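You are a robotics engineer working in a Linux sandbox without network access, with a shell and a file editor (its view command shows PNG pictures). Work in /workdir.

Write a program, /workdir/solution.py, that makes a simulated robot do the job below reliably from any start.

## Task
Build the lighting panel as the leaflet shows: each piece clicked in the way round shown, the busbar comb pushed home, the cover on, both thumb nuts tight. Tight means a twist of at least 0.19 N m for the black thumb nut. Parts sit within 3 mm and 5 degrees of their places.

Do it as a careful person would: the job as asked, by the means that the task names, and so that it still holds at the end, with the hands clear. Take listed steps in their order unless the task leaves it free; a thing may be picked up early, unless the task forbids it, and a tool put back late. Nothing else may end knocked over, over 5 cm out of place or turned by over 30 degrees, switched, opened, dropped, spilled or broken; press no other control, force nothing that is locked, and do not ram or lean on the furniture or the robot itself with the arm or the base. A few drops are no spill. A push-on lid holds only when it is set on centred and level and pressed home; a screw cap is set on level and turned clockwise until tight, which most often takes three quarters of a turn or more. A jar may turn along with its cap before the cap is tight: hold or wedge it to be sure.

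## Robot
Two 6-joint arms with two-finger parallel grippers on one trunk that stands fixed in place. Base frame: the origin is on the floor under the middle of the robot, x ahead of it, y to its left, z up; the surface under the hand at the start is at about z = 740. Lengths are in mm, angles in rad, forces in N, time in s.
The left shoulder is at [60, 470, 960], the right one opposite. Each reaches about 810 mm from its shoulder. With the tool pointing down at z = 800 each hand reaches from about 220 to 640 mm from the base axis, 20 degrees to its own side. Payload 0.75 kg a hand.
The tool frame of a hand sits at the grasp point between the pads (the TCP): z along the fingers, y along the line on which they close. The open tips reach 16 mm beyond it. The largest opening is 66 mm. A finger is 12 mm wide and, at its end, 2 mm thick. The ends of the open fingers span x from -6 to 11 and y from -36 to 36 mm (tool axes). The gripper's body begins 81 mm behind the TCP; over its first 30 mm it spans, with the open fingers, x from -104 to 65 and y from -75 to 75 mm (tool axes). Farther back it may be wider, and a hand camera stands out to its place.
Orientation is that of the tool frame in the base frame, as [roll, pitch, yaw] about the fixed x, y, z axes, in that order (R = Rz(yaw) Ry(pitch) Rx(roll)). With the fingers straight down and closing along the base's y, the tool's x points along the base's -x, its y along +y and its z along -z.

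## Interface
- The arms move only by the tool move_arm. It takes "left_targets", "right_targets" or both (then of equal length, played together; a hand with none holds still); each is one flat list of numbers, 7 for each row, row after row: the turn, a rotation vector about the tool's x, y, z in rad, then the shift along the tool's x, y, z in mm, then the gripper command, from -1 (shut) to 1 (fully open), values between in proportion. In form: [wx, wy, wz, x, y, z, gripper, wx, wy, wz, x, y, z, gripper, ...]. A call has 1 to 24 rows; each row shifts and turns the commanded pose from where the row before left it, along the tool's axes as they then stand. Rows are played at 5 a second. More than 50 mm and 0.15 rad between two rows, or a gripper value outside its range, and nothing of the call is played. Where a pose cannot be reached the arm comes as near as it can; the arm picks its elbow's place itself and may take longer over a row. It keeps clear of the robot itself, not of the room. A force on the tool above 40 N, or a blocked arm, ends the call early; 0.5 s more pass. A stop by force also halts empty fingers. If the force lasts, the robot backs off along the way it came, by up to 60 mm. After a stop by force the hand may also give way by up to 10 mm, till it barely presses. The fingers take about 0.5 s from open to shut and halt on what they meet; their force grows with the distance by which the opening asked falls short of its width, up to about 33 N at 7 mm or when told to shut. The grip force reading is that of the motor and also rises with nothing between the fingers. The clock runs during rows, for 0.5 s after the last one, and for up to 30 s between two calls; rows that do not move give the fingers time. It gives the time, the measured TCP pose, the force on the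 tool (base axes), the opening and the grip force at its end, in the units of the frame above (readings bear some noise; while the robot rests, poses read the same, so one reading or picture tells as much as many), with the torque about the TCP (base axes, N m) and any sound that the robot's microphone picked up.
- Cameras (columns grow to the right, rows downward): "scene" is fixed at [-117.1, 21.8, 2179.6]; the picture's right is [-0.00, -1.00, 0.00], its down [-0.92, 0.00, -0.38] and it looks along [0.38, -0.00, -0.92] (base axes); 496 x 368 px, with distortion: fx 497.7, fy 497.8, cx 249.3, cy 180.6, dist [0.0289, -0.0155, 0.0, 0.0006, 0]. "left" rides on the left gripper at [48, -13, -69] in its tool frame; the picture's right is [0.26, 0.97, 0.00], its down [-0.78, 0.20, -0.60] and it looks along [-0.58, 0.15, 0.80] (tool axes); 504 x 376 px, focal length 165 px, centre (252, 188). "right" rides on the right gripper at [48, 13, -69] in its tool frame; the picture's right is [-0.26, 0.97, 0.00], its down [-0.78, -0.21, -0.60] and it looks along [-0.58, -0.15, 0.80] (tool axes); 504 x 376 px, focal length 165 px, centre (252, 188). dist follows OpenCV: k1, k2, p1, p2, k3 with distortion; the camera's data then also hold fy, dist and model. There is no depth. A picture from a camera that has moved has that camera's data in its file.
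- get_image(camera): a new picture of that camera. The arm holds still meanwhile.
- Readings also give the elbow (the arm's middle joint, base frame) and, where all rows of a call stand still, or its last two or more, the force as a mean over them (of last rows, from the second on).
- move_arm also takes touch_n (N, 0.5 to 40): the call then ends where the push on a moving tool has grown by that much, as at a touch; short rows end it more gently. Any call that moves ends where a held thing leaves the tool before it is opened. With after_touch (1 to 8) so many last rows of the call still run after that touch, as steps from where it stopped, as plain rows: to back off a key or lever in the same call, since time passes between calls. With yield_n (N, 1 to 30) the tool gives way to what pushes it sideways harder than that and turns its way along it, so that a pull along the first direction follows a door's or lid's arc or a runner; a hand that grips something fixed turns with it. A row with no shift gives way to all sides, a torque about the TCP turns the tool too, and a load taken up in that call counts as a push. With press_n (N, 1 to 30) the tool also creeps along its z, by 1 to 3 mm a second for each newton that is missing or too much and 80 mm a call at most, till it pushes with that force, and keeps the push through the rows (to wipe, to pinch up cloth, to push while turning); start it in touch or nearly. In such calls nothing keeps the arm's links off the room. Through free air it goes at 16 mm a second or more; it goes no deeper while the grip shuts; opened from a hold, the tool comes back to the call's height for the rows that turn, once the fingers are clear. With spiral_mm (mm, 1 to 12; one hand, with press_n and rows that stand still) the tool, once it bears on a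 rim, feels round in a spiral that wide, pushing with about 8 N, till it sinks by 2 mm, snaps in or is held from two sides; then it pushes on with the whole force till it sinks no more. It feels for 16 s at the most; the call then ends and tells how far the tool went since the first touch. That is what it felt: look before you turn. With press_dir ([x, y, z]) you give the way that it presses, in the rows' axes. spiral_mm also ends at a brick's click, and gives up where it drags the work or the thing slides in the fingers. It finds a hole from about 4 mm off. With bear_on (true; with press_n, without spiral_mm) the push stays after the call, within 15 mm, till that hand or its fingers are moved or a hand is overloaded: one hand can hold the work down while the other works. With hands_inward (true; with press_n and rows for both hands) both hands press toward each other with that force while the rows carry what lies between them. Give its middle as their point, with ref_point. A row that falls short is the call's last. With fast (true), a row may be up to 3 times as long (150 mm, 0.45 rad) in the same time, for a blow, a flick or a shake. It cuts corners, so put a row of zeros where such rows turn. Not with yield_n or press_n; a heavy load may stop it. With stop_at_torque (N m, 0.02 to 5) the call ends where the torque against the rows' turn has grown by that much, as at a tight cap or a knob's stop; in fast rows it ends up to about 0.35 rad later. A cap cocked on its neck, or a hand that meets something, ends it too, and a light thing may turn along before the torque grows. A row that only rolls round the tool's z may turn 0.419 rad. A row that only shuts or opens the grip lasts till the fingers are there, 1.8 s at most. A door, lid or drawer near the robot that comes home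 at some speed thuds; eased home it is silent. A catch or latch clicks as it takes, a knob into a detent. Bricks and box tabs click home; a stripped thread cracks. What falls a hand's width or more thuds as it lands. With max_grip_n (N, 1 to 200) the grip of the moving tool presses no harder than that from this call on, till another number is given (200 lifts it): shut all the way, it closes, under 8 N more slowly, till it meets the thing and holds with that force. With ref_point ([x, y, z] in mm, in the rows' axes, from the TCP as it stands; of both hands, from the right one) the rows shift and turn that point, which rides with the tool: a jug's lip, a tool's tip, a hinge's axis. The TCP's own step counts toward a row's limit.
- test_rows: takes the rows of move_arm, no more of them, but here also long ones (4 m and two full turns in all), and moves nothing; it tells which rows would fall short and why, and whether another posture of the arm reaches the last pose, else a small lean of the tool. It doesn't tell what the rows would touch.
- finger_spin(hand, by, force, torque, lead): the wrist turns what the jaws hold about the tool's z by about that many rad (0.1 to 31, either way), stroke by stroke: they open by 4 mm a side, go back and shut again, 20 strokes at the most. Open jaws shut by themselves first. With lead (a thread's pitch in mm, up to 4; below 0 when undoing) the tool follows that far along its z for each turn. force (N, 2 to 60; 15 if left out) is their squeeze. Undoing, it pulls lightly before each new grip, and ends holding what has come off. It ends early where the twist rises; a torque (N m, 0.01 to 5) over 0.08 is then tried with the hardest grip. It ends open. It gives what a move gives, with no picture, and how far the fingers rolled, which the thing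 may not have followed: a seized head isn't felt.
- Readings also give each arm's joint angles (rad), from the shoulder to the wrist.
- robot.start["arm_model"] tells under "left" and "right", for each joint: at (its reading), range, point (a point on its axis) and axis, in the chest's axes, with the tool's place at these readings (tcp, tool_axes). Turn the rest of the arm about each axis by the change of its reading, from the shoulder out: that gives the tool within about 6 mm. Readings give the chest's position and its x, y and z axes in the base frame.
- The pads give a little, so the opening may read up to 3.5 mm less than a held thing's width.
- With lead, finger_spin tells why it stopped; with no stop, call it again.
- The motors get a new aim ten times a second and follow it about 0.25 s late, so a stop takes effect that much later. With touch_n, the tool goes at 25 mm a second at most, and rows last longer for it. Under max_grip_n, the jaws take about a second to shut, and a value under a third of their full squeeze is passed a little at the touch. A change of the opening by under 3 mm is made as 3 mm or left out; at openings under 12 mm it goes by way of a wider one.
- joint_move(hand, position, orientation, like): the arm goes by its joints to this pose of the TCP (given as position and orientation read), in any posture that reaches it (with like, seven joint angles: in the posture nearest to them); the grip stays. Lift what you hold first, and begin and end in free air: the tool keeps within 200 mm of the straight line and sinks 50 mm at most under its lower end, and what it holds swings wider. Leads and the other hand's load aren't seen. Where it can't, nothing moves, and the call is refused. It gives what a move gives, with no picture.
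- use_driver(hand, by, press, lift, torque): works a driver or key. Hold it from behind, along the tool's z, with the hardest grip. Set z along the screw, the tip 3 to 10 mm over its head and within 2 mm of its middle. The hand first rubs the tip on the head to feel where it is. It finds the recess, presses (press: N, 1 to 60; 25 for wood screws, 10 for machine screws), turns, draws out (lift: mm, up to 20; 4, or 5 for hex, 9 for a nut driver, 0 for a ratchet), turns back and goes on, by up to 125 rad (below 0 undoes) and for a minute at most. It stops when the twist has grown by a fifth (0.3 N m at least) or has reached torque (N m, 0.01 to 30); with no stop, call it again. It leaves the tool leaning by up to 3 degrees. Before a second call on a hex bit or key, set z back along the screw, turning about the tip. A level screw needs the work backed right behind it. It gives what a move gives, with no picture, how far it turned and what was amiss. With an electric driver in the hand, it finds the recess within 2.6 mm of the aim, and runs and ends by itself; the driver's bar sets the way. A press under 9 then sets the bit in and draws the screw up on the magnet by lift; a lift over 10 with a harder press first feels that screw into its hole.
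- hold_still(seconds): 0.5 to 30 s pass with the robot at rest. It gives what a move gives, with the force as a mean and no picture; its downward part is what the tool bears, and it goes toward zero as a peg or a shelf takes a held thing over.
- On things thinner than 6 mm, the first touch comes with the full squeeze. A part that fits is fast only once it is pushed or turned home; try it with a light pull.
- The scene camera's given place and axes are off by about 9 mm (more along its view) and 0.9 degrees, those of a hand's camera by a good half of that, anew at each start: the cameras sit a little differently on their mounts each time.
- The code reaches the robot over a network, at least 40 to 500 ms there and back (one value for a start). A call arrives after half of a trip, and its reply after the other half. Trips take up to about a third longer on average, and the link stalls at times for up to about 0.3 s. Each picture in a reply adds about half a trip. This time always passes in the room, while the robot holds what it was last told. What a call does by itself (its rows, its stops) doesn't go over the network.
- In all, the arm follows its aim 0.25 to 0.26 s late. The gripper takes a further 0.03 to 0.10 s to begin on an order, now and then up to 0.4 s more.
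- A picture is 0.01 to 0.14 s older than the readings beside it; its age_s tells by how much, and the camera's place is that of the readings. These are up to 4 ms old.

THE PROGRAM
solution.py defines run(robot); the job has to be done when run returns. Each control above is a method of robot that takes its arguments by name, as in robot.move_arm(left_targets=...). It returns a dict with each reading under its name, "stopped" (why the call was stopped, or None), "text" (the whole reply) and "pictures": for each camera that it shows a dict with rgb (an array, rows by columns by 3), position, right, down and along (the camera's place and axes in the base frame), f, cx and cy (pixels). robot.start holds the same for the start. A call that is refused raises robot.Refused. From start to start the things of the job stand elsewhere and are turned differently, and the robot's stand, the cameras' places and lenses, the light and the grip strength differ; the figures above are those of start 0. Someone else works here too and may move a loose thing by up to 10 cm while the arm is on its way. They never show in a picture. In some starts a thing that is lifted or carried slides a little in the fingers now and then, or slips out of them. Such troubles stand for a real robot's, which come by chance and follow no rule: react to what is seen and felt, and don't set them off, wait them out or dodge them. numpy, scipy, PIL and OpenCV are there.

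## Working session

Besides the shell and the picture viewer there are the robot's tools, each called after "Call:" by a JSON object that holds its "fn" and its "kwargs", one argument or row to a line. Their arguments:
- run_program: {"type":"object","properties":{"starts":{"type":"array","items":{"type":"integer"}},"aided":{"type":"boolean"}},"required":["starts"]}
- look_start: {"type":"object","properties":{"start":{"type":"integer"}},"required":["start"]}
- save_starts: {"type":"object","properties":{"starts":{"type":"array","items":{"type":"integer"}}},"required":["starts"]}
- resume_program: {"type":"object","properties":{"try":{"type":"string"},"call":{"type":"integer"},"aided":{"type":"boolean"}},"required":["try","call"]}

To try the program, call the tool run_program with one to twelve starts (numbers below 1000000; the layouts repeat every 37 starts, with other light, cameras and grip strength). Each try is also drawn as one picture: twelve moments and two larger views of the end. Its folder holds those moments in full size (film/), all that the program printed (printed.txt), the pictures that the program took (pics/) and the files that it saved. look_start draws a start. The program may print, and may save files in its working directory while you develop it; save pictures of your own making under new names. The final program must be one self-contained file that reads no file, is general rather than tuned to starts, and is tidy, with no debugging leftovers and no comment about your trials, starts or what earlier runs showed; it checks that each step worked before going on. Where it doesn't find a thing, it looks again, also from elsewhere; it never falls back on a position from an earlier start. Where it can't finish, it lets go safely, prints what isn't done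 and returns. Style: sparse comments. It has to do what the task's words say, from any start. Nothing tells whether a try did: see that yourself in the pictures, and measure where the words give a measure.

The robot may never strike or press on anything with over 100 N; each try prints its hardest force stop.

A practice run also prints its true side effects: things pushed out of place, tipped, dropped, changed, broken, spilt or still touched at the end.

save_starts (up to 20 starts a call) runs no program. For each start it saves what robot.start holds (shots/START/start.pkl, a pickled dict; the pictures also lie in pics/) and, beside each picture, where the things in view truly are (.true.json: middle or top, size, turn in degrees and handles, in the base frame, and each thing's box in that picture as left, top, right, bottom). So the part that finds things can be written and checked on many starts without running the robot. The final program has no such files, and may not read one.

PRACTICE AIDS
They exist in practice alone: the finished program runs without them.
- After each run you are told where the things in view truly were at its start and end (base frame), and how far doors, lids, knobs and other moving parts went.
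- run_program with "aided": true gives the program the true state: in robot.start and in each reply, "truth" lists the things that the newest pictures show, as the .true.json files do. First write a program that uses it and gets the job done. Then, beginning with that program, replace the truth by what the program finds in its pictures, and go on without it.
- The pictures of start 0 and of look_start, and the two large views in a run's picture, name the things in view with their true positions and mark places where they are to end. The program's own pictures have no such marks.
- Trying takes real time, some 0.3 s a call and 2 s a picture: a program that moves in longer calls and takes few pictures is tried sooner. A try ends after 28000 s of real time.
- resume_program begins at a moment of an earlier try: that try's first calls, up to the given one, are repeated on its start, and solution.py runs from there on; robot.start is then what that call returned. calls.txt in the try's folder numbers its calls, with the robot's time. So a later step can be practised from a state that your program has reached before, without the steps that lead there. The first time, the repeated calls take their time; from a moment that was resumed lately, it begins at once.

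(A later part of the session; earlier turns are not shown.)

```bash
cd /workdir; cat src/10_geom.py src/20_shape.py src/30_parts.py
```

```text
"""Builds the lighting panel: two bars, ten rail pieces, the comb, the cover and two thumb nuts."""
import copy
import itertools

import cv2
import numpy as np
from scipy.spatial.transform import Rotation

DEG = np.pi / 180
TABLE = 740.0
HANDS = ('left', 'right')
X, Y, Z = np.eye(3)


# ---------------------------------------------------------------- poses

def rot(v):
    a = float(np.sqrt(v[0] * v[0] + v[1] * v[1] + v[2] * v[2]))
    if a < 1e-12:
        return np.eye(3)
    k = np.array([[0, -v[2], v[1]], [v[2], 0, -v[0]], [-v[1], v[0], 0]]) / a
    return np.eye(3) + np.sin(a) * k + (1 - np.cos(a)) * k @ k


def rotvec(R):
    return Rotation.from_matrix(R[:3, :3]).as_rotvec()


def frame(R=None, p=(0, 0, 0)):
    M = np.eye(4)
    if R is not None:
        M[:3, :3] = R
    M[:3, 3] = p
    return M


def inv(M):
    return frame(M[:3, :3].T, -M[:3, :3].T @ M[:3, 3])


def apply(M, pts):
    return np.asarray(pts, float) @ M[:3, :3].T + M[:3, 3]


def shifted(M, d):
    return frame(M[:3, :3], M[:3, 3] + d)


def twisted(M, t, about):
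    """M turned by t[3:] about a point and shifted by t[:3], both in the outer axes."""
    R = rot(t[3:])
    return frame(R @ M[:3, :3], about + R @ (M[:3, 3] - about) + t[:3])


def gap(A, B, point=(0, 0, 0)):
    """The twist, about a point that rides with A, which takes A to B."""
    return np.r_[apply(B, point) - apply(A, point), rotvec(B[:3, :3] @ A[:3, :3].T)]


def carry(src, dst):
    """Matrix that restates a twist about src as a twist about dst."""
    r = np.asarray(dst) - src
    A = np.eye(6)
    A[:3, 3:] = [[0, r[2], -r[1]], [-r[2], 0, r[0]], [r[1], -r[0], 0]]
    return A


def norm(v):
    return float(np.linalg.norm(v))


def unit(v):
    return np.asarray(v, float) / max(norm(v), 1e-9)


def spread(mm, deg):
    """Covariance of a twist from its deviations in mm and degrees."""
    return np.diag(np.r_[np.ones(3) * mm, np.ones(3) * deg * DEG] ** 2)


# ---------------------------------------------------------------- shapes

CORNERS = np.array(list(itertools.product((0, 1), repeat=3)))
BOX_EDGES = np.array([(a, b) for a in range(8) for b in range(a) if bin(a ^ b).count('1') == 1])
RING = np.c_[np.cos(np.arange(17) * np.pi / 8), np.sin(np.arange(17) * np.pi / 8), np.zeros(17)]


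class Shape:
    """Boxes (x0, x1, y0, y1, z0, z1, colour) and upright cylinders (x, y, radius, z0, z1, colour)."""

    def __init__(self, boxes, cylinders=()):
        self.boxes, self.cylinders = list(boxes), list(cylinders)
        rows = self.boxes + [(x - r, x + r, y - r, y + r, a, b, c) for x, y, r, a, b, c in cylinders]
        span = np.sort(np.array([r[:6] for r in rows], float).reshape(-1, 3, 2), axis=2)
        self.lo, self.hi = span[..., 0], span[..., 1]
        self.colour = np.array([r[6] for r in rows], float)
        self.round = np.arange(len(rows)) >= len(boxes)
        self.bounds = np.array([self.lo.min(0), self.hi.max(0)])
        self.centre, self.corners = self.bounds.mean(0), self.bounds[0] + CORNERS * (self.bounds[1] - self.bounds[0])
        self.radius = norm(self.bounds[1] - self.centre)
        lines = []
        for lo, hi, is_round in zip(self.lo, self.hi, self.round):
            flat = hi[2] - lo[2] < 0.5
            if is_round:
                for z in (hi[2],) if flat else (lo[2], hi[2]):
                    ring = RING * (hi[0] - lo[0]) * 0.506 + np.r_[(lo + hi)[:2] / 2, z]
                    lines += list(zip(ring[:-1], ring[1:]))
            else:
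                lines += [e for e in (lo + CORNERS * (hi - lo))[BOX_EDGES] if not flat or e[:, 2].min() == hi[2]]
        self.lines = np.array(lines)

    def plus(self, other, at):
        """This shape with another one added at a place."""
        x, y, z = at
        return Shape(self.boxes + [(*np.add(b[:6], (x, x, y, y, z, z)), b[6]) for b in other.boxes],
                     self.cylinders + [(*np.add(c[:5], (x, y, 0, z, z)), c[5]) for c in other.cylinders])

    def segments(self, eye):
        """Its edges, with the outlines that the cylinders show to this eye."""
        lines = [self.lines]
        for lo, hi in zip(self.lo[self.round], self.hi[self.round]):
            mid, r = (lo + hi)[:2] / 2, (hi[0] - lo[0]) / 2
            d = eye[:2] - mid
            turn = np.arccos(min(1.0, r / max(norm(d), 1e-6)))
            for a in np.arctan2(d[1], d[0]) + np.array([turn, -turn]):
                p = mid + r * np.array([np.cos(a), np.sin(a)])
                lines.append([[np.r_[p, lo[2]], np.r_[p, hi[2]]]])
        return np.concatenate(lines)

    def hit(self, eye, rays):
        """Depth, colour and normal where the rays first meet it."""
        rays = np.where(np.abs(rays) < 1e-7, 1e-7, rays).astype(np.float32)
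        near, far = [], []
        for k in range(3):
            a = np.outer(1 / rays[:, k], (self.lo[:, k] - eye[k]).astype(np.float32))
            b = np.outer(1 / rays[:, k], (self.hi[:, k] - eye[k]).astype(np.float32))
            near.append(np.minimum(a, b))
            far.append(np.maximum(a, b))
        if self.round.any():
            c = (self.lo + self.hi)[self.round, :2] / 2 - eye[:2]
            r = (self.hi - self.lo)[self.round, 0] / 2
            a = (rays[:, :2] ** 2).sum(1)[:, None]
            b = rays[:, :2] @ c.T
            disc = b * b - a * ((c * c).sum(1) - r * r)
            root = np.sqrt(np.maximum(disc, 0))
            near[0][:, self.round] = near[1][:, self.round] = np.where(disc > 0, (b - root) / a, np.inf)
            far[0][:, self.round] = far[1][:, self.round] = (b + root) / a
        t = np.maximum(np.maximum(near[0], near[1]), near[2])
        t[(t > np.minimum(np.minimum(far[0], far[1]), far[2])) | (t < 0)] = np.inf
        i, k = np.arange(len(rays)), t.argmin(1)
        axis = np.argmax([n[i, k] for n in near], axis=0)
        return t[i, k], self.colour[k], -np.eye(3)[axis] * np.sign(rays)

    def distance(self, pts):
        """Distance from the points to it; negative inside."""
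        d = np.abs(pts[:, None] - (self.lo + self.hi) / 2) - (self.hi - self.lo) / 2
        if self.round.any():
            r = (self.hi - self.lo)[self.round, 0] / 2
            d[:, self.round, 0] = np.hypot(d[:, self.round, 0] + r, d[:, self.round, 1] + r) - r
            d[:, self.round, 1] = -1e3
        return (np.sqrt((np.maximum(d, 0) ** 2).sum(2)) + np.minimum(d.max(2), 0)).min(1)


def skin(shape, pitch):
    """Points over a shape's surface."""
    pts = []
    for lo, hi, is_round in zip(shape.lo, shape.hi, shape.round):
        u = np.array(list(itertools.product(*[np.linspace(0, 1, 2 + int(d / pitch) + is_round) for d in hi - lo])))
        u = u[((u == 0) | (u == 1)).any(1)] - 0.5
        if is_round:
            u[:, :2] /= np.maximum(2 * np.linalg.norm(u[:, :2], axis=1), 1)[:, None]
        if hi[2] - lo[2] > 0.5:
            pts.append(lo + (u + 0.5) * (hi - lo))
    return np.concatenate(pts)


WOOD = np.array([200.0, 168, 122])


def cast(things, eye, rays):
    """Depth, expected colour and index of what the rays meet among (shape, pose) pairs; -1 is the bench."""
    depth = np.where(rays[:, 2] < -1e-6, (TABLE - eye[2]) / np.minimum(rays[:, 2], -1e-6), 1e6)
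    colour = np.tile(WOOD, (len(rays), 1))
    owner = np.full(len(rays), -1)
    length = np.linalg.norm(rays, axis=1)
    for k, (shape, pose) in enumerate(things):
        c = apply(pose, shape.centre) - eye
        near = np.flatnonzero(c @ c - np.maximum(rays @ c / length, 0) ** 2 < shape.radius ** 2)
        if not len(near):
            continue
        t, col, normal = shape.hit((eye - pose[:3, 3]) @ pose[:3, :3], rays[near] @ pose[:3, :3])
        up = (normal @ pose[2, :3])[:, None]
        col = col * (np.array([0.6, 0.565, 0.52]) + np.where(up > 0, up * [0.4, 0.435, 0.48], up * 0.2))
        first = t < depth[near]
        near = near[first]
        depth[near], colour[near], owner[near] = t[first], col[first], k
    return depth, colour, owner


# ---------------------------------------------------------------- the kit
# Frame of each part as it is fitted: x along the rail, y away from the robot, z up from its foot.

WHITE, SLATE, STEEL, BLACK, GREY = (232, 220, 196), (100, 98, 95), (220, 210, 192), (62, 59, 53), (122, 118, 109)
RED, YELLOW, GREEN, BLUE = (197, 60, 48), (239, 182, 45), (68, 146, 72), (66, 100, 172)
BRASS, CREAM, COPPER = (185, 140, 50), (222, 196, 146), (185, 100, 48)
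BOTH = (-1, 1)
HALF_TURN = frame(rot(Z * np.pi))


def walls(x0, x1, y0, y1, t, z0, z1, colour):
    return [(x0, x1, y0, y0 + t, z0, z1, colour), (x0, x1, y1 - t, y1, z0, z1, colour),
            (x0, x0 + t, y0 + t, y1 - t, z0, z1, colour), (x1 - t, x1, y0 + t, y1 - t, z0, z1, colour)]


def base_shape():
    shelf = (116, 113, 108)
    boxes = [(-141, 141, -96, 96, 0, 3, SLATE), *walls(-143, 143, -98, 98, 3, 0, 22, SLATE),
             *walls(-107.4, -8.6, 57.3, 82.7, 4.3, 3, 7.7, BLUE), *walls(8.6, 107.4, 57.3, 82.7, 4.3, 3, 7.7, GREEN),
             (-108.2, 108.2, 42.5, 56, 3, 3.2, WHITE), (-60.2, 60.2, -81.2, -42.9, 3, 14, shelf),
             (-108.2, 120.3, -12.5, 12.5, 3, 4, STEEL), (-116.7, -108.2, -25.6, 25.6, 3, 39, SLATE)]
    for s in BOTH:
        boxes += [(s * 54.3, s * 60.2, -69.3, -43, 14, 19, shelf), (-108.2, 120.3, s * 12.5, s * 17.5, 9.5, 10.5, STEEL),
                  (-108.2, 120.3, s * 12.5, s * 13.5, 3, 9.5, STEEL)]
    rounds = [c for s in BOTH for c in ((s * 128.6, 0, 7.2, 3, 51, SLATE), (s * 128.6, 0, 2.4, 51, 68.5, STEEL))]
    return Shape(boxes, rounds + [(s * 123.8, t * 78.9, 2.5, 4, 4.4, (170, 170, 170)) for s in BOTH for t in BOTH])


def saddle(w, y, z, colour):
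    """A body with a slot for the rail."""
    return [(-w, w, -y, y, 5.4, z, colour)] + [(-w, w, s * 17.9, s * y, 0, 5.4, colour) for s in BOTH]


def module(w, lever=None, colour=None, boxes=(), rounds=(), y=41):
    boxes = saddle(w, y, 44, WHITE) + [(-w, w, -22.5, 22.5, 44, 68, WHITE), *boxes]
    if lever:
        boxes += [(*lever, -17.6, -7.6, 68, 76.6, colour), (0.5 - w, w - 0.5, 13.6, 21, 68, 68.2, colour)]
    if y > 40:
        rounds = [(x, s * 32, 3.8, 44, 44.2, (85, 80, 72)) for x in ((-9, 9) if w > 10 else (0,)) for s in BOTH] + list(rounds)
    return Shape(boxes, rounds)


def cover_shape():
    boxes = walls(-143, 143, -98, 98, 3, 0, 29, WHITE) + [(-49, 49, -63, -49, 32, 52.3, GREY)]
    for s in BOTH:
        boxes += [(-143, 143, s * 23.3, s * 98, 29, 32, WHITE), (s * 108.6, s * 143, -23.3, 23.3, 29, 32, WHITE)]
    return Shape(boxes, [(s * 128.6, 0, 3.6, 32, 32.1, (50, 40, 30)) for s in BOTH])


BASE = base_shape()
FLAT, ON_SIDE, ON_END = [np.eye(3)], [rot(Y * s * np.pi / 2) for s in BOTH], [rot(X * s * np.pi / 2) for s in BOTH]


class Kind:
    """A sort of part. Each of its faces is (middle, closing axis, half sizes of the face pair's box, penalty)."""

    def __init__(self, name, shape, faces, rests, turns=1, rise=20, lean=50, clarity=0.48):
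        self.name, self.shape, self.faces, self.rests, self.clarity = name, shape, faces, rests, clarity
        self.rise, self.lean = rise, lean * DEG
        self.skin = skin(shape, max(12, shape.radius / 7))
        self.turns = [frame(rot(Z * 2 * np.pi * k / turns)) for k in range(turns)]

    def resting(self, R, xy, level=TABLE):
        low = ((self.shape.lo[:, None] + CORNERS * (self.shape.hi - self.shape.lo)[:, None]) @ R[2]).min()
        return frame(R, np.r_[xy[:2] - (R @ self.shape.centre)[:2], level - low])


def rail_kind(name, w, y=41, turns=1, **looks):
    faces = [((0, 0, 56), 1, (w, 22.5, 12), 0.0), ((0, 0, 30), 0, (w, y, 28), 0.5)]
    faces += [((0, s * (y + 22.5) / 2, 22), 2, (w, (y - 22.5) / 2, 22), 1.5) for s in BOTH]
    return Kind(name, module(w, y=y, **looks), faces, FLAT + ON_SIDE, turns, clarity=0.38 if w < 10 and y > 40 else 0.48)


def breaker(name, colour):
    return rail_kind(name, 8.9, lever=(-6.4, 6.4), colour=colour, boxes=[(-6.9, 6.9, -16, 0.5, 68, 68.2, BLACK)])


def bar(name, colour):
    shape = Shape([(-45, 45, -8, 8, 0, 18, colour), (-42, 42, -4, 4, 18, 26, BRASS)],
                  [(x, 0, 3, 26, 26.2, (85, 80, 72)) for x in range(-35, 36, 10)])
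    faces = [((x, 0, 11.5), 1, (20, 8, 6.8), abs(x) / 40) for x in (-22, 0, 22)]
    faces += [((x, 0, 13), 2, (15, 8, 13), 0.2) for x in (-24, 24)]
    return Kind(name, shape, faces, FLAT + ON_END, 2, clarity=0.4)


MAIN = rail_kind('red main switch', 17.9, lever=(-15.6, 15.6), colour=RED)
TRIP = rail_kind('black earth leakage trip', 17.9, lever=(-15.5, 1.6), colour=BLACK, rounds=[(10, -11.4, 3.5, 68, 71, YELLOW)])
TIMER = rail_kind('grey time switch', 17.9, rounds=[(0, -8.6, 13.3, 68, 71.7, GREY), (0, -8.6, 10, 71.7, 72.6, WHITE)])
BLANK = rail_kind('white blanking piece', 8.9, y=32, turns=2)
GREEN_BREAKER, YELLOW_BREAKER = breaker('green breaker', GREEN), breaker('yellow breaker', YELLOW)
BLUE_BREAKER = breaker('blue breaker', BLUE)
NEUTRAL, EARTH = bar('blue neutral bar', BLUE), bar('green earth bar', GREEN)
STOP = Kind('black end stop', Shape(saddle(5, 26, 36, BLACK)),
            [((0, 0, 26), 1, (5, 26, 10), 0.0), ((0, 0, 22), 0, (5, 26, 14), 0.5), ((0, 0, 20.7), 2, (5, 12, 15.3), 1.0)],
            FLAT + ON_SIDE, 2)
COMB = Kind('busbar comb', Shape([(-53.5, 53.5, -13, 0.6, 0, 16.5, CREAM)]
                                 + [(x - 2.4, x + 2.4, 0.6, 12.2, 8, 10.8, COPPER) for x in range(-45, 46, 18)]),
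            [((x, -6.2, 12.5), 1, (9, 6.8, 4), abs(x) / 30) for x in (-36, 0, 36)], FLAT, clarity=0.38)
COVER = Kind('white panel cover', cover_shape(), [((0, -56, 42), 1, (20, 7, 10), 0.0)], FLAT, rise=50)
NUT = Kind('black thumb nut', Shape([], [(0, 0, 12.8, 3, 17, BLACK), (0, 0, 8, 0, 3, BLACK)]),
           [((0, 0, 9), 1, (12, 13, 8), 0.0)], FLAT, 24, lean=11, clarity=0.4)

RAIL = [(MAIN, -90), (TRIP, -54), (GREEN_BREAKER, -27), (GREEN_BREAKER, -9), (YELLOW_BREAKER, 9), (BLUE_BREAKER, 27),
        (BLUE_BREAKER, 45), (TIMER, 72), (BLANK, 99), (STOP, 113)]
STEPS = [(NEUTRAL, (-58, 70, 3)), (EARTH, (58, 70, 3)), *[(kind, (x, 0, 5.1)) for kind, x in RAIL],
         (COMB, (0, -41.6, 14)), (COVER, (0, 0, 22)), (NUT, (-128.6, 0, 54)), (NUT, (128.6, 0, 54))]
```

```bash
cd /workdir; cat src/40_view.py src/45_hand.py
```

```text
# ---------------------------------------------------------------- pictures

TINT = np.array([[1 / 3, 1 / 3, 1 / 3], [0.6, 0, -0.6], [-0.45, 0.9, -0.45]], np.float32)
HUE = np.array([[1 / 3, 1 / 3, 1 / 3], [1, 0, -1], [-0.6, 1, -0.4]], np.float32)


def hues(rgb):
    """Brightness, warmth and greenness on a log scale."""
    return np.log(np.maximum(rgb, 0) + 12) @ HUE.T


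class View:
    """A picture without distortion, the pose of its camera and the pixels that the robot hides."""

    def __init__(self, picture, pose, hand=None, angles=None):
        self.pose, self.hand, self.angles, self.f = pose, hand, angles, float(picture['f'])
        self.centre = np.array([picture['cx'] - 0.5, picture['cy'] - 0.5])
        rgb = np.asarray(picture['rgb'])
        if picture.get('dist') is not None:
            K = np.array([[self.f, 0, self.centre[0]], [0, picture.get('fy', self.f), self.centre[1]], [0, 0, 1]])
            K2 = K.copy()
            K2[1, 1] = self.f
            maps = cv2.initUndistortRectifyMap(K, np.array(picture['dist'], float), None, K2, rgb.shape[1::-1], cv2.CV_32FC1)
            rgb = cv2.remap(rgb, *maps, cv2.INTER_CUBIC, borderMode=cv2.BORDER_REPLICATE)
        self.raw = rgb.astype(np.float32)
        self.size = np.array(rgb.shape[1::-1])
        self.hidden = np.zeros(rgb.shape[:2], np.uint8)
        self.balance(np.ones(3))

    def balance(self, gain):
        self.rgb = self.raw * np.float32(gain)
        self.tint = cv2.GaussianBlur(self.rgb @ TINT.T, (0, 0), 0.6)
        self.hue = hues(cv2.GaussianBlur(self.rgb, (0, 0), 0.5))

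    def project(self, pts):
        q = (pts - self.pose[:3, 3]) @ self.pose[:3, :3]
        return q[..., :2] / np.maximum(q[..., 2:], 1.0) * self.f + self.centre, q[..., 2]

    def grain(self, pts):
        """Roughly the size of a pixel at these points, counted coarser for a slanting view."""
        d = pts - self.pose[:3, 3]
        depth = d @ self.pose[:3, 2]
        return np.where(depth > 0, depth / self.f * np.sqrt(np.linalg.norm(d, axis=-1) / np.maximum(-d[..., 2], 20)), np.inf)

    def rays(self, px):
        return np.c_[(px - self.centre) / self.f, np.ones(len(px))] @ self.pose[:3, :3].T

    def on_plane(self, px, z):
        r = self.rays(np.atleast_2d(px))
        return self.pose[:3, 3] + r * ((z - self.pose[2, 3]) / np.minimum(r[:, 2:], -1e-3))

    def free(self, px, margin=2):
        inside = ((px >= margin) & (px < self.size - 1 - margin)).all(-1)
        i = np.rint(np.clip(px, 0, self.size - 1)).astype(int)
        return inside & (self.hidden[i[..., 1], i[..., 0]] == 0)

    def sample(self, px, image=None):
        px = np.asarray(px, np.float32)
        flat = px.reshape(-1, 2)
        grid = np.resize(flat, (-(-len(flat) // 512) or 1, 512, 2))
        out = cv2.remap(self.rgb if image is None else image, grid, None, cv2.INTER_LINEAR, borderMode=cv2.BORDER_REPLICATE)
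        return out.reshape(-1, *out.shape[2:])[:len(flat)].reshape(*px.shape[:-1], *out.shape[2:])


class Edges:
    """Points along the edges that one thing should show in a view, with the step in colour across each."""

    def __init__(self, view, shape, pose, others=(), step=2.5):
        eye, R = view.pose[:3, 3], view.pose[:3, :3]
        lines = apply(pose, shape.segments(apply(inv(pose), eye)))
        a, b = (lines[:, 0] - eye) @ R, (lines[:, 1] - eye) @ R
        lo, hi = np.zeros(len(a)), np.ones(len(a))
        w, h = view.size / 2 / view.f + 0.02
        for plane in ([1, 0, w], [-1, 0, w], [0, 1, h], [0, -1, h]):
            da, db = a @ plane, b @ plane
            cut = da / np.where(da == db, 1e-9, da - db)
            lo = np.where(da < 0, np.where(db < 0, 2, np.maximum(lo, cut)), lo)
            hi = np.where(db < 0, np.minimum(hi, cut), hi)
        k = np.flatnonzero(hi > lo)
        za, zb = (np.maximum(a[k, 2] + s[k] * (b - a)[k, 2], 1) for s in (lo, hi))
        pa, pb = ((a[k] + s[k, None] * (b - a)[k])[:, :2] / z[:, None] * view.f for s, z in ((lo, za), (hi, zb)))
        length = np.linalg.norm(pb - pa, axis=1)
        count = np.where(length > 0.5, np.maximum(np.rint(length / step), 1), 0).astype(int)
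        j = np.repeat(np.arange(len(k)), count)
        s = (np.arange(len(j)) - np.repeat(np.cumsum(count) - count, count) + 0.5) / count[j]
        px = pa[j] + s[:, None] * (pb - pa)[j] + view.centre
        keep = view.free(px)
        j, s, px = j[keep], s[keep], px[keep]
        line = k[j]
        along = lo[line] + (hi - lo)[line] * s * za[j] / (s * za[j] + (1 - s) * zb[j])
        pts = lines[line, 0] + along[:, None] * (lines[line, 1] - lines[line, 0])
        normal = (pb - pa)[j] @ [[0, 1], [-1, 0]] / length[j, None]
        z = (pts - eye) @ R[:, 2]
        things = [(shape, pose), *others]
        seen = np.flatnonzero(cast(things, eye, view.rays(px))[0] > z - 0.4)
        sides = cast(things, eye, view.rays(np.r_[px[seen] + 1.1 * normal[seen], px[seen] - 1.1 * normal[seen]]))
        plus, minus = sides[1].reshape(2, -1, 3)
        jump = (plus - minus) @ TINT.T
        strong = np.linalg.norm(jump, axis=1) > 14
        i = seen[strong]
        self.view, self.pts, self.px, self.normal = view, pts[i], px[i], normal[i]
        self.even = 1 / np.sqrt(1 + np.bincount(line[i], minlength=1)[line[i]] / 8)
        self.contrast = np.linalg.norm(jump[strong], axis=1)
        self.jump = jump[strong] / self.contrast[:, None]
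        self.weight = np.minimum(length[j] / count[j] / 2.5, step / 2.5)[i] * np.minimum(self.contrast / 45, 1)
        self.weight *= np.where(self.pts[:, 2] < TABLE + 1.0, 0.5, 1)
        self.centre = apply(pose, shape.centre)
        m = np.c_[self.normal * view.f, -((self.px - view.centre) * self.normal).sum(1)] / z[i, None] @ R.T
        self.J = np.c_[m, np.cross(self.pts - self.centre, m)]

    def rate(self, d):
        """From slopes of the tint across the edges: their size the expected way, and their likeness (0 to 1)."""
        g = np.einsum('n...c,nc->n...', d, self.jump)
        side = np.sqrt(np.maximum((d * d).sum(-1) - g * g, 0))
        s = np.maximum(g - 0.5 * side - 1.5, 0)
        return g, s / (s + (3 + 0.1 * self.contrast).reshape(-1, *[1] * (g.ndim - 1)))

    def scan(self, reach):
        """Finds the likely edges within reach (pixels) of each point."""
        offsets = np.arange(-reach - 2, reach + 3.0)
        px = self.px[:, None] + offsets[:, None] * self.normal[:, None]
        t = self.view.sample(px, self.view.tint)
        g, like = self.rate(t[:, 2:] - t[:, :-2])
        mid = g[:, 1:-1]
        peak = (mid >= g[:, :-2]) & (mid > g[:, 2:]) & self.view.free(px[:, 2:-2], 1)
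        self.like = like[:, 1:-1] * peak
        best = np.argsort(-self.like, axis=1)[:, :4]
        sub = 0.5 * (g[:, :-2] - g[:, 2:]) / np.minimum(g[:, :-2] - 2 * mid + g[:, 2:], -1e-6)
        self.found = np.take_along_axis(offsets[2:-2] + np.clip(sub, -0.5, 0.5), best, 1)
        self.sure = np.take_along_axis(self.like, best, 1)

    def match(self, twist, scale):
        """Residual and weight of the best candidate of each point after this twist."""
        r = self.found - (self.J @ twist)[:, None]
        w = self.sure * np.exp(-0.5 * (r / scale) ** 2)
        i, k = np.arange(len(r)), w.argmax(1)
        return r[i, k], w[i, k] * self.weight

    def settle(self, twist, prior, bias, scales):
        """Robust least squares from a first twist; prior is an information matrix about -bias."""
        for scale in scales:
            r, w = self.match(twist, scale)
            w = w * self.even
            H = self.J.T @ (self.J * (w / (2 * scale * scale))[:, None])
            twist = twist + np.linalg.solve(H + prior, self.J.T @ (w * r) / (2 * scale * scale) - prior @ (twist + bias))
        return twist, H


class Fit:
    """The pose that best lays a shape's edges on a picture, from a guess with covariance cov about its centre."""

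    def __init__(self, view, shape, pose, cov, others=()):
        cov = cov + spread(0.02, 0.02)
        prior, root = np.linalg.inv(cov), np.linalg.cholesky(cov)
        self.pose, self.twist, self.info, self.share, self.support = pose, np.zeros(6), np.zeros((6, 6)), 0.0, 0.0
        rng = np.random.default_rng(0)
        for stage in range(4):
            e = self.edges = Edges(view, shape, self.pose, others)
            if e.weight.sum() < 3:
                self.share = self.support = 0.0
                return
            sigma = float(np.percentile(np.linalg.norm(e.J @ root, axis=1), 80)) * (1, 0.35, 0, 0)[stage]
            reach = int(np.clip(3 * sigma + 2, 3, 30))
            e.scan(reach)
            starts = [np.zeros(6)]
            if sigma > 1:
                tries = rng.normal(size=(3000, 6)) @ root.T * (1.15, 0.4)[stage]
                blur = cv2.GaussianBlur(e.like.astype(np.float32), (2 * reach + 1, 1), max(0.8, sigma / 4), borderType=0)
                i = np.arange(0, len(e.J), 1 + len(e.J) // 400)
                at = np.clip(np.rint(e.J[i] @ tries.T).astype(int) + reach, 0, 2 * reach)
                starts += list(tries[np.argsort(-((e.weight * e.even)[i] @ blur[i[:, None], at]))[:12]])
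            scales = np.r_[np.geomspace(max(1.2, sigma / 3), 0.8, 5), 0.7, 0.7]
            results = []
            for t in starts:
                t, H = e.settle(t, prior, self.twist, scales)
                results.append((e.match(t, 0.9)[1] @ e.even - 0.2 * (t + self.twist) @ prior @ (t + self.twist), t, H))
            _, t, self.info = max(results, key=lambda r: r[0])
            self.pose = twisted(self.pose, t, e.centre)
            self.twist = gap(pose, self.pose, shape.centre)
            self.support = float(e.match(t, 0.9)[1].sum())
            self.share = self.support / e.weight.sum()
            if sigma <= 1 and np.abs(e.J @ t).max() < 0.8:
                break
        self.strain = float(self.twist @ prior @ self.twist)


def sweep(view, shape, poses, radius, others=(), keep=3):
    """Slides each pose over the bench within radius; gives the best (score, pose) pairs."""
    results = []
    slopes = None
    for pose in poses:
        e = Edges(view, shape, pose, others, step=3.0)
        if e.weight.sum() < 3:
            continue
        i = np.arange(0, len(e.px), 1 + len(e.px) // 120)
        move = [view.project(e.pts[i] + d)[0] - e.px[i] for d in (X, Y)]
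        scale = float(np.sqrt(np.median((move[0] ** 2 + move[1] ** 2).sum(1)) / 2))
        if slopes is None:
            blur = float(np.clip(0.035 * shape.radius * scale, 0.6, 2.5))
            smooth = cv2.GaussianBlur(view.tint, (0, 0), blur)
            slopes = [cv2.Sobel(smooth, -1, a, 1 - a, ksize=1) * (0.6 + 0.5 * blur) * (view.hidden == 0)[..., None] for a in (1, 0)]
        pitch = max(1.4 * blur / scale, radius / 12)
        grid = np.mgrid[-radius:radius + 1e-6:pitch, -radius:radius + 1e-6:pitch].reshape(2, -1).T
        grid = grid[np.linalg.norm(grid, axis=1) <= radius * 1.1]
        px = e.px[i, None] + move[0][:, None] * grid[:, :1] + move[1][:, None] * grid[:, 1:]
        d = sum(view.sample(px, slopes[a]) * e.normal[i, a, None, None] for a in (0, 1))
        e.jump, e.contrast = e.jump[i], e.contrast[i]
        score = e.weight[i] @ (e.rate(d)[1] * view.free(px)) / (e.weight[i].sum() + 2)
        results.append((float(score.max()), shifted(pose, np.r_[grid[score.argmax()], 0])))
    return sorted(results, key=lambda r: -r[0])[:keep]


# ---------------------------------------------------------------- the hand and its camera
# Finger points are in tool axes, with y counted outward from the jaw.

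BLADE = np.array([(8.6, 2.4, 15.4), (7, 0, 15.4), (-0.9, 0, 15.4), (-0.9, 2.4, 15.4), (-26, 7, -54), (21, 31, -52),
                  (-24, 31, -52), (17, 6, -57)])
HEEL = np.array([(x, y, z) for x, z in ((19, -39), (25, -47), (25, -58), (22, -75), (-22, -75), (-22, -60)) for y in (7, 30)])
OUTLINE = np.array([[(15.9, 17.42, -20), (8.57, 2.37, 15.36)], [(-0.85, -0.07, 15.3), (-22.93, 6.08, -45)],
                    [(7.02, 0, 15.36), (-0.85, -0.07, 15.3)]])


def on_finger(pts, width, side):
    return (pts + Y * width / 2) * [1, side, 1]


def finger_points():
    z = np.array([15.4, 12, 8, 4, 0, -5, -10, -16, -23, -30, -38, -46, -55, -65, -75])
    x0, x1, y0, y1 = (np.interp(-z, [-15.4, 20, 45, 60, 81], v) for v in
                      ([-1.5, -14.5, -23, -26, -22], [8.6, 16, 23, 25, 22], [0, 3.5, 6, 7, 7], [2.6, 17.4, 28, 31, 30]))
    return np.concatenate([np.c_[x0 + a * (x1 - x0), y0 + b * (y1 - y0), z] for a in (0, 0.5, 1) for b in (0, 1)])


FINGER = finger_points()
PALM = Shape([(-25, 20, -75, 75, -100, -81, BLACK), (-104, -58, -23, 23, -136, -97, BLACK), (-60, -15, -23, 23, -145, -100, BLACK),
              (18, 66, -26, 26, -98, -72, BLACK), (-32, 32, -32, 32, -220, -115, BLACK)])
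PALM_POINTS = skin(PALM, 16)
TIP = np.array([3.0, 0, 15.4])
BERTH = np.r_[np.tile(np.interp(-FINGER[:, 2], [-15.4, 10, 60], [0, 1.5, 4]), 2), np.full(len(PALM_POINTS), 7.0)]


def hand_points(width):
    return np.vstack([on_finger(FINGER, width, -1), on_finger(FINGER, width, 1), PALM_POINTS])


def hide_fingers(view, mount, width):
    for side, hull in itertools.product(BOTH, (BLADE, HEEL)):
        q = apply(inv(mount), on_finger(hull, width, side))
        px = q[:, :2] / np.maximum(q[:, 2:], 2) * view.f + view.centre
        cv2.fillConvexPoly(view.hidden, cv2.convexHull(np.rint(px).astype(np.int32)), 1)
    view.hidden = cv2.dilate(view.hidden, np.ones((5, 5), np.uint8))


def find_mount(shots, nominal):
    """The camera's pose in the tool frame, from the fingers' outlines in (picture, opening) pairs."""
    views = [(View(picture, nominal), width) for picture, width in shots]
    for view, _ in views:
        view.grey = cv2.GaussianBlur(view.raw.mean(2), (0, 0), 0.6)

    def drawn(view, width, side, x):
        view.pose = twisted(nominal, x, nominal[:3, 3])
        a, b = np.swapaxes(view.project(on_finger(OUTLINE, width, side))[0], 0, 1)
        way = (b - a) / np.linalg.norm(b - a, axis=1)[:, None]
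        normal = way @ [[0, 1], [-1, 0]]
        inside = view.project(on_finger(np.array([3.0, 8, -15]), width, side))[0]
        return a, b, normal * -np.sign(((inside - a) * normal).sum(1))[:, None]

    def measure(x, reach):
        found, offsets = [], np.arange(-reach - 3, reach + 2.1, 0.5)
        for (view, width), side in itertools.product(views, BOTH):
            for k, (a, b, normal) in enumerate(zip(*drawn(view, width, side, x))):
                length = norm(b - a)
                s = np.arange(max(3, length - 90) if k == 0 else 3, length - 2.5, 1.5 if k == 2 else 5)
                if len(s) and (k == 0 or width / 2 - side * view.pose[1, 3] > 9):
                    px = a + s[:, None] * (b - a) / length
                    grey = view.sample(px[:, None] + offsets[:, None] * normal, view.grey)
                    slope = (grey[:, 6:] - grey[:, 2:-4]) * (grey[:, :-6] < 75)
                    i, j = np.arange(len(s)), np.clip(slope.argmax(1), 1, slope.shape[1] - 2)
                    bend = np.minimum(slope[i, j - 1] - 2 * slope[i, j] + slope[i, j + 1], -1e-3)
                    at = offsets[j + 4] + np.clip(0.25 * (slope[i, j - 1] - slope[i, j + 1]) / bend, -0.5, 0.5)
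                    found.append((view, width, side, k, (px + at[:, None] * normal)[(slope[i, j] > 25) & view.free(px, 3)]))
        return found

    def misses(x, found):
        lines = [drawn(view, width, side, x) for view, width, side, _, _ in found]
        return np.concatenate([(px - a[k]) @ normal[k] for (*_, k, px), (a, _, normal) in zip(found, lines)])

    x, prior = np.zeros(6), np.linalg.inv(spread(4, 0.35))
    for reach, scale in ((30, 14), (22, 9), (12, 5), (8, 3), (5, 2), (3, 1), (3, 0.7)):
        found = measure(x, reach)
        for _ in range(4):
            r = misses(x, found)
            J = np.array([(misses(x + d * 1e-4, found) - r) * 1e4 for d in np.eye(6)]).T
            w = 4 / (1 + (r / scale) ** 2) ** 2
            x = x - np.linalg.solve(J.T @ (J * w[:, None]) + prior, J.T @ (w * r) + prior @ x)
    return twisted(nominal, x, nominal[:3, 3]), int((np.abs(misses(x, found)) < 0.8).sum())


def camera_pose(picture):
    R = np.array([picture['right'], picture['down'], picture['along']], float).T
    return frame(Rotation.from_matrix(R).as_matrix(), picture['position'])


def usual_mount(side):
    R = np.array([[0.2562 * side, 0.9666, 0], [-0.7757, 0.2056 * side, -0.5966], [-0.5767, 0.1529 * side, 0.8025]]).T
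    return frame(Rotation.from_matrix(R).as_matrix(), (47.7, -12.65 * side, -69.3))
```

```bash
cd /workdir; cat src/50_arm.py src/60_sight.py
```

```text
# ---------------------------------------------------------------- arms

UPPER, FORE, WRIST, CRANK = 300.0, 300.0, 199.8, 59.55
LOW = np.array([-2.6, -1.6, 0.24, -2.9, 0.13, -2.9])
HIGH = np.array([2.6, 1.215, 2.9, 2.9, 2.13, 2.9])
STIFFNESS = np.array([73, 260, 225, 54, 65, 22]) * 1000


def about_y(a):
    c, s, o = np.cos(a), np.sin(a), np.zeros_like(a)
    return np.stack([c, o, s, o, o + 1, o, -s, o, c], -1).reshape(*np.shape(a), 3, 3)


def about_z(a):
    c, s, o = np.cos(a), np.sin(a), np.zeros_like(a)
    return np.stack([c, -s, o, s, c, o, o, o, o + 1], -1).reshape(*np.shape(a), 3, 3)


def forward(shoulder, q):
    """Tool poses for rows of joint angles."""
    q = np.moveaxis(np.asarray(q, float), -1, 0)
    upper = about_z(q[0]) @ about_y(q[1])
    fore = upper @ about_y(q[2])
    M = np.zeros((*q.shape[1:], 4, 4))
    M[..., :3, :3] = fore @ about_z(q[3]) @ about_y(q[4]) @ about_z(q[5])
    M[..., :3, 3] = shoulder + upper @ [CRANK, 0, UPPER] + fore[..., 2] * FORE + M[..., :3, 2] * WRIST
    M[..., 3, 3] = 1
    return M


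def inverse(shoulder, M):
    """Joint angles for tool poses, elbow up, and the distance from the shoulder to the wrist."""
    w = M[..., :3, 3] - WRIST * M[..., :3, 2] - shoulder
    span, upper, bend = np.linalg.norm(w, axis=-1), np.hypot(CRANK, UPPER), np.arctan2(CRANK, UPPER)
    waist = np.arctan2(w[..., 1], w[..., 0])
    elbow = np.arccos(np.clip((span ** 2 - upper ** 2 - FORE ** 2) / (2 * upper * FORE), -1, 1))
    lean = np.arctan2(np.hypot(w[..., 0], w[..., 1]), w[..., 2]) - np.arctan2(FORE * np.sin(elbow), upper + FORE * np.cos(elbow))
    R = np.swapaxes(about_z(waist) @ about_y(lean + elbow), -1, -2) @ M[..., :3, :3]
    return np.stack([waist, lean - bend, elbow + bend, np.arctan2(R[..., 1, 2], R[..., 0, 2]),
                     np.arccos(np.clip(R[..., 2, 2], -1, 1)), np.arctan2(R[..., 2, 1], -R[..., 2, 0])], -1), span


def between(A, B, step=8.0, turn=0.05):
    """Poses along the straight way from A to B, without A."""
    t = gap(A, B)
    n = int(max(norm(t[:3]) / step, norm(t[3:]) / turn)) + 1
    return np.array([twisted(A, t * k / n, A[:3, 3]) for k in range(1, n + 1)])


class Trouble(Exception):
    """A step did not work out."""


class Arm:
    """One arm. Poses and angles are true ones, that is readings plus offset; read and aim are in the motors' terms."""

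    def __init__(self, robot, hand, listen):
        self.robot, self.hand, self.listen = robot, hand, listen
        self.side = 1 if hand == 'left' else -1
        self.shoulder = np.array([60.0, 470.0 * self.side, 960.0])
        self.offset, self.root = np.zeros(6), self.shoulder
        self.note(robot.start)
        self.aim, self.grip, self.adrift = self.commanded(self.read), 1.0, True
        self.learnt, self.known = np.zeros((2, 6)), np.zeros((2, 6), bool)
        self.load = self.hold = self.span = None
        self.home = np.array([-1.6 * self.side, -0.4, 1.8, 0, 1.7, 0])

    def note(self, reply):
        h = self.hand
        if h + '_position' in reply:
            self.told = frame(Rotation.from_euler('xyz', reply[h + '_orientation']).as_matrix(), reply[h + '_position'])
            self.read = inverse(self.shoulder, self.told)[0]
            self.width = reply.get(h + '_width', getattr(self, 'width', 66.0))
            self.force = np.array(reply.get(h + '_ft_force', np.zeros(3)))

    @property
    def q(self):
        return self.read + self.offset

    @property
    def pose(self):
        return self.place(self.q)

    @property
    def away(self):
        return np.abs(self.q - self.home).max() > 0.05

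    @property
    def emptied(self):
        return self.load is not None and self.width < 0.6 * self.span - 2

    def place(self, q):
        return forward(self.root, q)

    def solve(self, M):
        return inverse(self.root, M)[0]

    def hide(self, view):
        """Marks the pixels that this arm covers."""
        q, tool = self.q, self.pose
        elbow = self.root + about_z(q[0]) @ about_y(q[1]) @ [CRANK, 0, UPPER]
        joints = [self.root - Z * 130, self.root, elbow, *apply(tool, [Z * -WRIST, Z * -100, Z * 15])]
        radii = np.array([100, 65, 65, 55, 110, 50])
        s = np.arange(0, 5.01, 0.125)
        px, depth = view.project(np.array([np.interp(s, range(6), c) for c in np.transpose(joints)]).T)
        for p, d, r in zip(px, depth, np.interp(s, range(6), radii)):
            if d > r and np.abs(p).max() < 2000:
                cv2.circle(view.hidden, (int(p[0]), int(p[1])), int(r * view.f / d * np.hypot(1, norm(p - view.centre) / view.f)), 1, -1)

    def room(self, M):
        """How far the poses lie within the arm's reach and joint ranges, roughly in mm."""
        q, span = inverse(self.root, M)
        q = q - self.offset
        return np.minimum((np.minimum(q - LOW, HIGH - q) * [100, 300, 300, 100, 100, 100]).min(-1), np.minimum(601 - span, span - 200))

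    def raised(self, q, rise):
        """These joint angles with the wrist lifted, drawn in where the reach ends."""
        if not rise:
            return q
        M = shifted(self.place(q), Z * rise)
        wrist = M[:3, 3] - WRIST * M[:3, 2] - self.root
        level = min(norm(wrist[:2]), np.sqrt(max(598 ** 2 - wrist[2] ** 2, 0)))
        M[:2, 3] += unit(wrist[:2]) * level - wrist[:2]
        lifted = self.solve(M)
        return np.clip(lifted if np.abs(lifted - q).max() < 1 else np.r_[lifted[:3], q[3:]], LOW + self.offset, HIGH + self.offset)

    def commanded(self, angles):
        return forward(self.shoulder, angles)

    def lead(self, angles, way):
        """By how much the aim must lead joints that travel this way (-1 to 1), for their friction and sag."""
        fore = about_y(angles[1] + angles[2])
        axes = np.array([fore[:, 2], (fore @ about_z(angles[3]))[:, 1]])
        tool = fore @ about_z(angles[3]) @ about_y(angles[4])[:, 2]
        reach = np.sin(angles[1] + 0.2) + fore[0, 2] + 0.5 * tool[0]
        sag = np.r_[0, 0.1 + 0.66 * reach, 0.52, axes @ np.cross(Z, tool) * [0.4, 0.25] - [0, 0.08], 0]
        band = np.array([0.2, 0.2 + 0.28 * reach, 0.34, 0.1, 0.1, 0.24])
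        return (band * way - sag) * DEG + self.learnt[0] * (1 - way) / 2 + self.learnt[1] * (1 + way) / 2

    def learn(self, travel):
        """Notes the lag of joints that have just travelled, or that lag more than was thought possible."""
        lag = inverse(self.shoulder, self.aim)[0] - self.read
        for k, way in enumerate(BOTH):
            news = np.clip(lag - self.lead(self.read, way * np.ones(6)), -0.012, 0.012)
            shown = (travel * way > 0) | (news * way > 0)
            self.learnt[k] += news * shown * np.where(self.known[k], 0.6, 1)
            self.learnt[1 - k] += news * shown * ~self.known.any(0)
            self.known[k] |= shown

    def rows(self, aims):
        rows, A = [], self.aim
        for goal in aims:
            for B in between(A, goal, 48, 0.145):
                step = np.r_[rotvec(A[:3, :3].T @ B[:3, :3]), (B - A)[:3, 3] @ A[:3, :3]]
                rows.append(([*np.where(np.abs(step) < 1e-9, 0, step), self.grip], B))
                A = B
        return rows

    def play(self, aims, rest=3, **options):
        """Plays commanded poses and lets the joints come to rest."""
        rows = self.rows([*aims, *[aims[-1]] * rest])
        for k in range(0, len(rows), 24):
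            some, before = rows[k:k + 24], self.aim
            reply = self.robot.move_arm(**{self.hand + '_targets': [float(v) for row, _ in some for v in row]}, **options)
            self.listen(reply)
            self.aim = some[-1][1]
            why = reply['stopped'] or ('out of reach' if 'out of reach' in reply['text'] else None)
            if why:
                way = np.concatenate([between(A, B, 0.5) for A, B in itertools.pairwise([before] + [B for _, B in some])])
                on_line = way[np.linalg.norm(way[:, :3, 3] - self.told[:3, 3], axis=1).argmin()]
                self.aim, self.adrift = on_line if 'line' in why else self.told, True
                raise Trouble('the %s arm was stopped: %s' % (self.hand, why))
            if self.emptied:
                raise Trouble('the %s slipped out of the fingers' % self.load.kind.name)

    def follow(self, path, pace=1.0, **options):
        """Travels through these joint angles, easing in and out."""
        self.learnt[:], self.known[:] = 0, False
        path = np.vstack([self.q, path]) - self.offset
        path = np.vstack([np.linspace(a, b, 2 + int(np.abs(b - a).max() / 0.02))[:-1] for a, b in itertools.pairwise(path)] + [path[-1]])
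        poses = self.commanded(path)
        cost = np.maximum(np.linalg.norm(np.diff(poses[:, :3, 3], axis=0), axis=1) / 36,
                          np.linalg.norm(np.diff(poses[:, :3, :3], axis=0), axis=(1, 2)) / 0.17)
        along = np.r_[0, np.cumsum(cost + 1e-9)] / pace
        marks = [along[-1]]
        while True:
            step = min(1.0, 0.15 + 0.8 * (along[-1] - marks[-1]), 0.3 + 0.5 * marks[-1])
            if marks[-1] - step < 0.05:
                break
            marks.append(marks[-1] - step)
        stops = np.array([np.interp(marks[::-1], along, joint) for joint in path.T]).T
        way, last, aims = np.zeros(6), self.read, []
        for angles in stops:
            moved = np.abs(angles - last) > 0.1 * DEG
            way, last = np.where(moved, np.sign(angles - last), way), np.where(moved, angles, last)
            aims.append(angles + self.lead(angles, way))
        self.play(self.commanded(aims), **options)
        self.learn(way * (np.abs(path[-1] - path[max(0, len(path) - 8)]) > DEG))

    def nudge(self, goal, point, **options):
        """One plain shift that takes a point of the tool to the goal, allowing for the play of the joints."""
        before, aim = self.read, self.aim
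        low, high = self.lead(before, -np.ones(6)), self.lead(before, np.ones(6))
        for _ in range(90):
            angles = inverse(self.shoulder, aim)[0]
            miss = goal - apply(self.place(np.clip(before, angles - high, angles - low) + self.offset), point)
            if norm(miss) < 0.15:
                break
            aim = shifted(aim, unit(miss) * max(0.2, 0.5 * norm(miss)))
        self.play(between(self.aim, aim, 12), **options)
        self.learn((self.read - before) * (np.abs(self.read - before) > 0.12 * DEG))

    def settle(self, M, point=(0, 0, 0), within=(1.0, 1.0, 1.0), tries=5, **options):
        """Steps until a point that rides with the tool is in place."""
        goal = apply(M, point)
        for _ in range(tries):
            if norm((goal - apply(self.pose, point)) / within) < 1:
                break
            self.nudge(goal, point, **options)

    def bear(self, M, point, forces, **options):
        """Winds the soft joints up so that a point of the tool, held at M, pushes with these forces in turn."""
        q = self.solve(M)
        J = (self.place(q + np.eye(6) * 1e-5) - M) @ np.r_[point, 1] * 1e5
        q = q - self.offset
        torques = np.asarray(forces) @ J[:, :3].T
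        way = np.clip(torques / STIFFNESS / (0.1 * DEG), -1, 1)
        self.learnt[:], self.known[:] = 0, False
        self.play(self.commanded([q + self.lead(q, w) + t / STIFFNESS for w, t in zip(way, torques)]), **options)

    def relax(self):
        """Unwinds the joints where they stand."""
        self.bear(self.pose, TIP, [np.zeros(3)], rest=1)

    def line(self, M, pace=0.5, **options):
        self.follow(self.solve(between(self.pose, M)), pace, **options)

    def push(self, shift, step=10, **options):
        """Shifts the commanded pose as it stands."""
        self.play(between(self.aim, shifted(self.aim, shift), step), **options)

    def jaws(self, width, **options):
        self.grip = float(np.clip(width / 33 - 1, -1, 1))
        self.play([self.aim], **options)

    def anchor(self):
        """Makes the commanded pose a known one again; for free air only."""
        if self.adrift:
            q = self.read
            M = self.commanded(q + self.lead(q, np.zeros(6)))
            like = np.array([q[0], q[1], 0, q[2], q[3], q[4], q[5]]) * [-self.side, 1, 1, 1, -self.side, 1, -self.side]
            self.listen(self.robot.joint_move(hand=self.hand, position=M[:3, 3].tolist(), like=like.tolist(),
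                                              orientation=Rotation.from_matrix(M[:3, :3]).as_euler('xyz').tolist()))
            self.aim, self.adrift = M, False


# ---------------------------------------------------------------- calibration

DOWN = np.diag([-1.0, 1, -1])


def upright(x, y, yaw):
    return frame(rot(Z * yaw), (x, y, TABLE))


def plan_view(view, z=TABLE, cell=3.0):
    """The picture laid flat on the bench: colours, whether each cell is in view, and the cells' places."""
    places = np.moveaxis(np.mgrid[150:950:cell, -850:850:cell], 0, -1)
    px, depth = view.project(np.dstack([places, np.full(places.shape[:2], z)]))
    return view.sample(px), view.free(px) & (depth > 0), places


def white_balance(view):
    """Gains that give the bench its usual colour."""
    rgb, seen, places = plan_view(view, cell=8.0)
    rgb = rgb[seen & (places[..., 0] > 250) & (places[..., 0] < 750) & (np.abs(places[..., 1]) < 600)]
    if len(rgb) < 50:
        return None
    rgb = rgb[rgb.sum(1) > 0.75 * np.percentile(rgb.sum(1), 75)]
    warmth = np.log((rgb[:, 0] + 1) / (rgb[:, 2] + 1))
    return WOOD / np.median(rgb[warmth > np.percentile(warmth, 70) - 0.15], axis=0)


class Survey:
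    """Least squares for the offsets of the joints and shoulders and the base's pose, from sightings of the base."""

    SIGMA = np.r_[np.tile(np.r_[np.array([0.8, 0.4, 0.5, 2.5, 2.5, 3]) * DEG, 4, 4, 2], 2), 200, 200, 0.5]

    def __init__(self, arms, mounts):
        self.arms, self.mounts, self.sightings = arms, mounts, []
        self.start = np.r_[np.zeros(18), 430, 0, -np.pi / 2]
        self.x, self.cov = self.start.copy(), np.diag(self.SIGMA ** 2)

    @property
    def base(self):
        return upright(*self.x[18:])

    def camera(self, hand, angles, x=None):
        x = (self.x if x is None else x)[9 * HANDS.index(hand):]
        return forward(self.arms[hand].shoulder + x[6:9], angles + x[:6]) @ self.mounts[hand]

    def miss(self, hand, angles, seen, x):
        return gap(upright(*x[18:]), self.camera(hand, angles, x) @ seen, BASE.centre)

    def slope(self, *sighting):
        r = self.miss(*sighting, self.x)
        return r, np.array([(self.miss(*sighting, self.x + d) - r) * 1e5 for d in np.eye(len(self.x)) * 1e-5]).T

    def play(self, view):
        """What the model leaves out, as a covariance of the base's apparent pose."""
        A = carry(view.pose[:3, 3], apply(self.base, BASE.centre))
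        return A @ spread(1.0, 0.25) @ A.T

    def doubt(self, view):
        _, J = self.slope(view.hand, view.angles, inv(view.pose) @ self.base)
        return J @ self.cov @ J.T + self.play(view)

    def add(self, view, fit):
        noise = np.linalg.inv(fit.info / 4 + np.linalg.inv(spread(100, 30))) + self.play(view)
        self.sightings.append(((view.hand, view.angles, inv(view.pose) @ fit.pose), np.linalg.inv(noise)))
        for again in range(4):
            H = np.diag(self.SIGMA ** -2)
            g = H @ (self.x - self.start)
            for sighting, W in self.sightings:
                r, J = self.slope(*sighting)
                W = W / (1 + (r @ W @ r / 40 if again > 1 else 0))
                H, g = H + J.T @ W @ J, g + J.T @ W @ r
            self.cov = np.linalg.inv(H)
            self.x = self.x - self.cov @ g
        for k, hand in enumerate(HANDS):
            arm = self.arms[hand]
            arm.offset, arm.root = self.x[9 * k:9 * k + 6], arm.shoulder + self.x[9 * k + 6:9 * k + 9]


def find_base(view):
    """The dark tray on the bench."""
    rgb, seen, places = plan_view(view, TABLE + 10)
    dark = (rgb[..., 0] < 140) & (rgb[..., 0] < 1.15 * rgb[..., 2] + 5) & seen & (places[..., 0] > 260)
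    score = 2.2 * cv2.blur(dark.astype(np.float32), (95, 65)) - cv2.blur(dark.astype(np.float32), (125, 95))
    middle = places.reshape(-1, 2)[(score * (places[..., 0] < 700)).argmax()]
    guesses = sweep(view, BASE, [upright(*middle, a * DEG) for a in range(-130, -49, 4)], 40)
    fits = [Fit(view, BASE, pose, spread((6, 6, 15), (2, 2, 2.5))) for _, pose in guesses]
    return max((f for f in fits if f.share > 0.35 and f.support > 150), key=lambda f: f.support, default=None)


def attitudes(tilts=(0, 15, 30, 45), yaws=12):
    """Tool orientations that point more or less down."""
    leans = [rot(tilt * DEG * np.array([np.cos(a), np.sin(a), 0])) for tilt in tilts for a in np.arange(8 if tilt else 1) * np.pi / 4]
    return np.array([lean @ rot(Z * 2 * np.pi * k / yaws) @ DOWN for lean in leans for k in range(yaws)])


def viewpoints(mount, target, distance, Rs, rise=0.5):
    """Tool poses from which the camera shows the target clear of the fingers."""
    M = np.tile(np.eye(4), (len(Rs), 1, 1))
    M[:, :3, :3] = Rs
    M[:, :3, 3] = target - Rs @ apply(mount, distance * unit([0, -rise, 1]))
    return M
```

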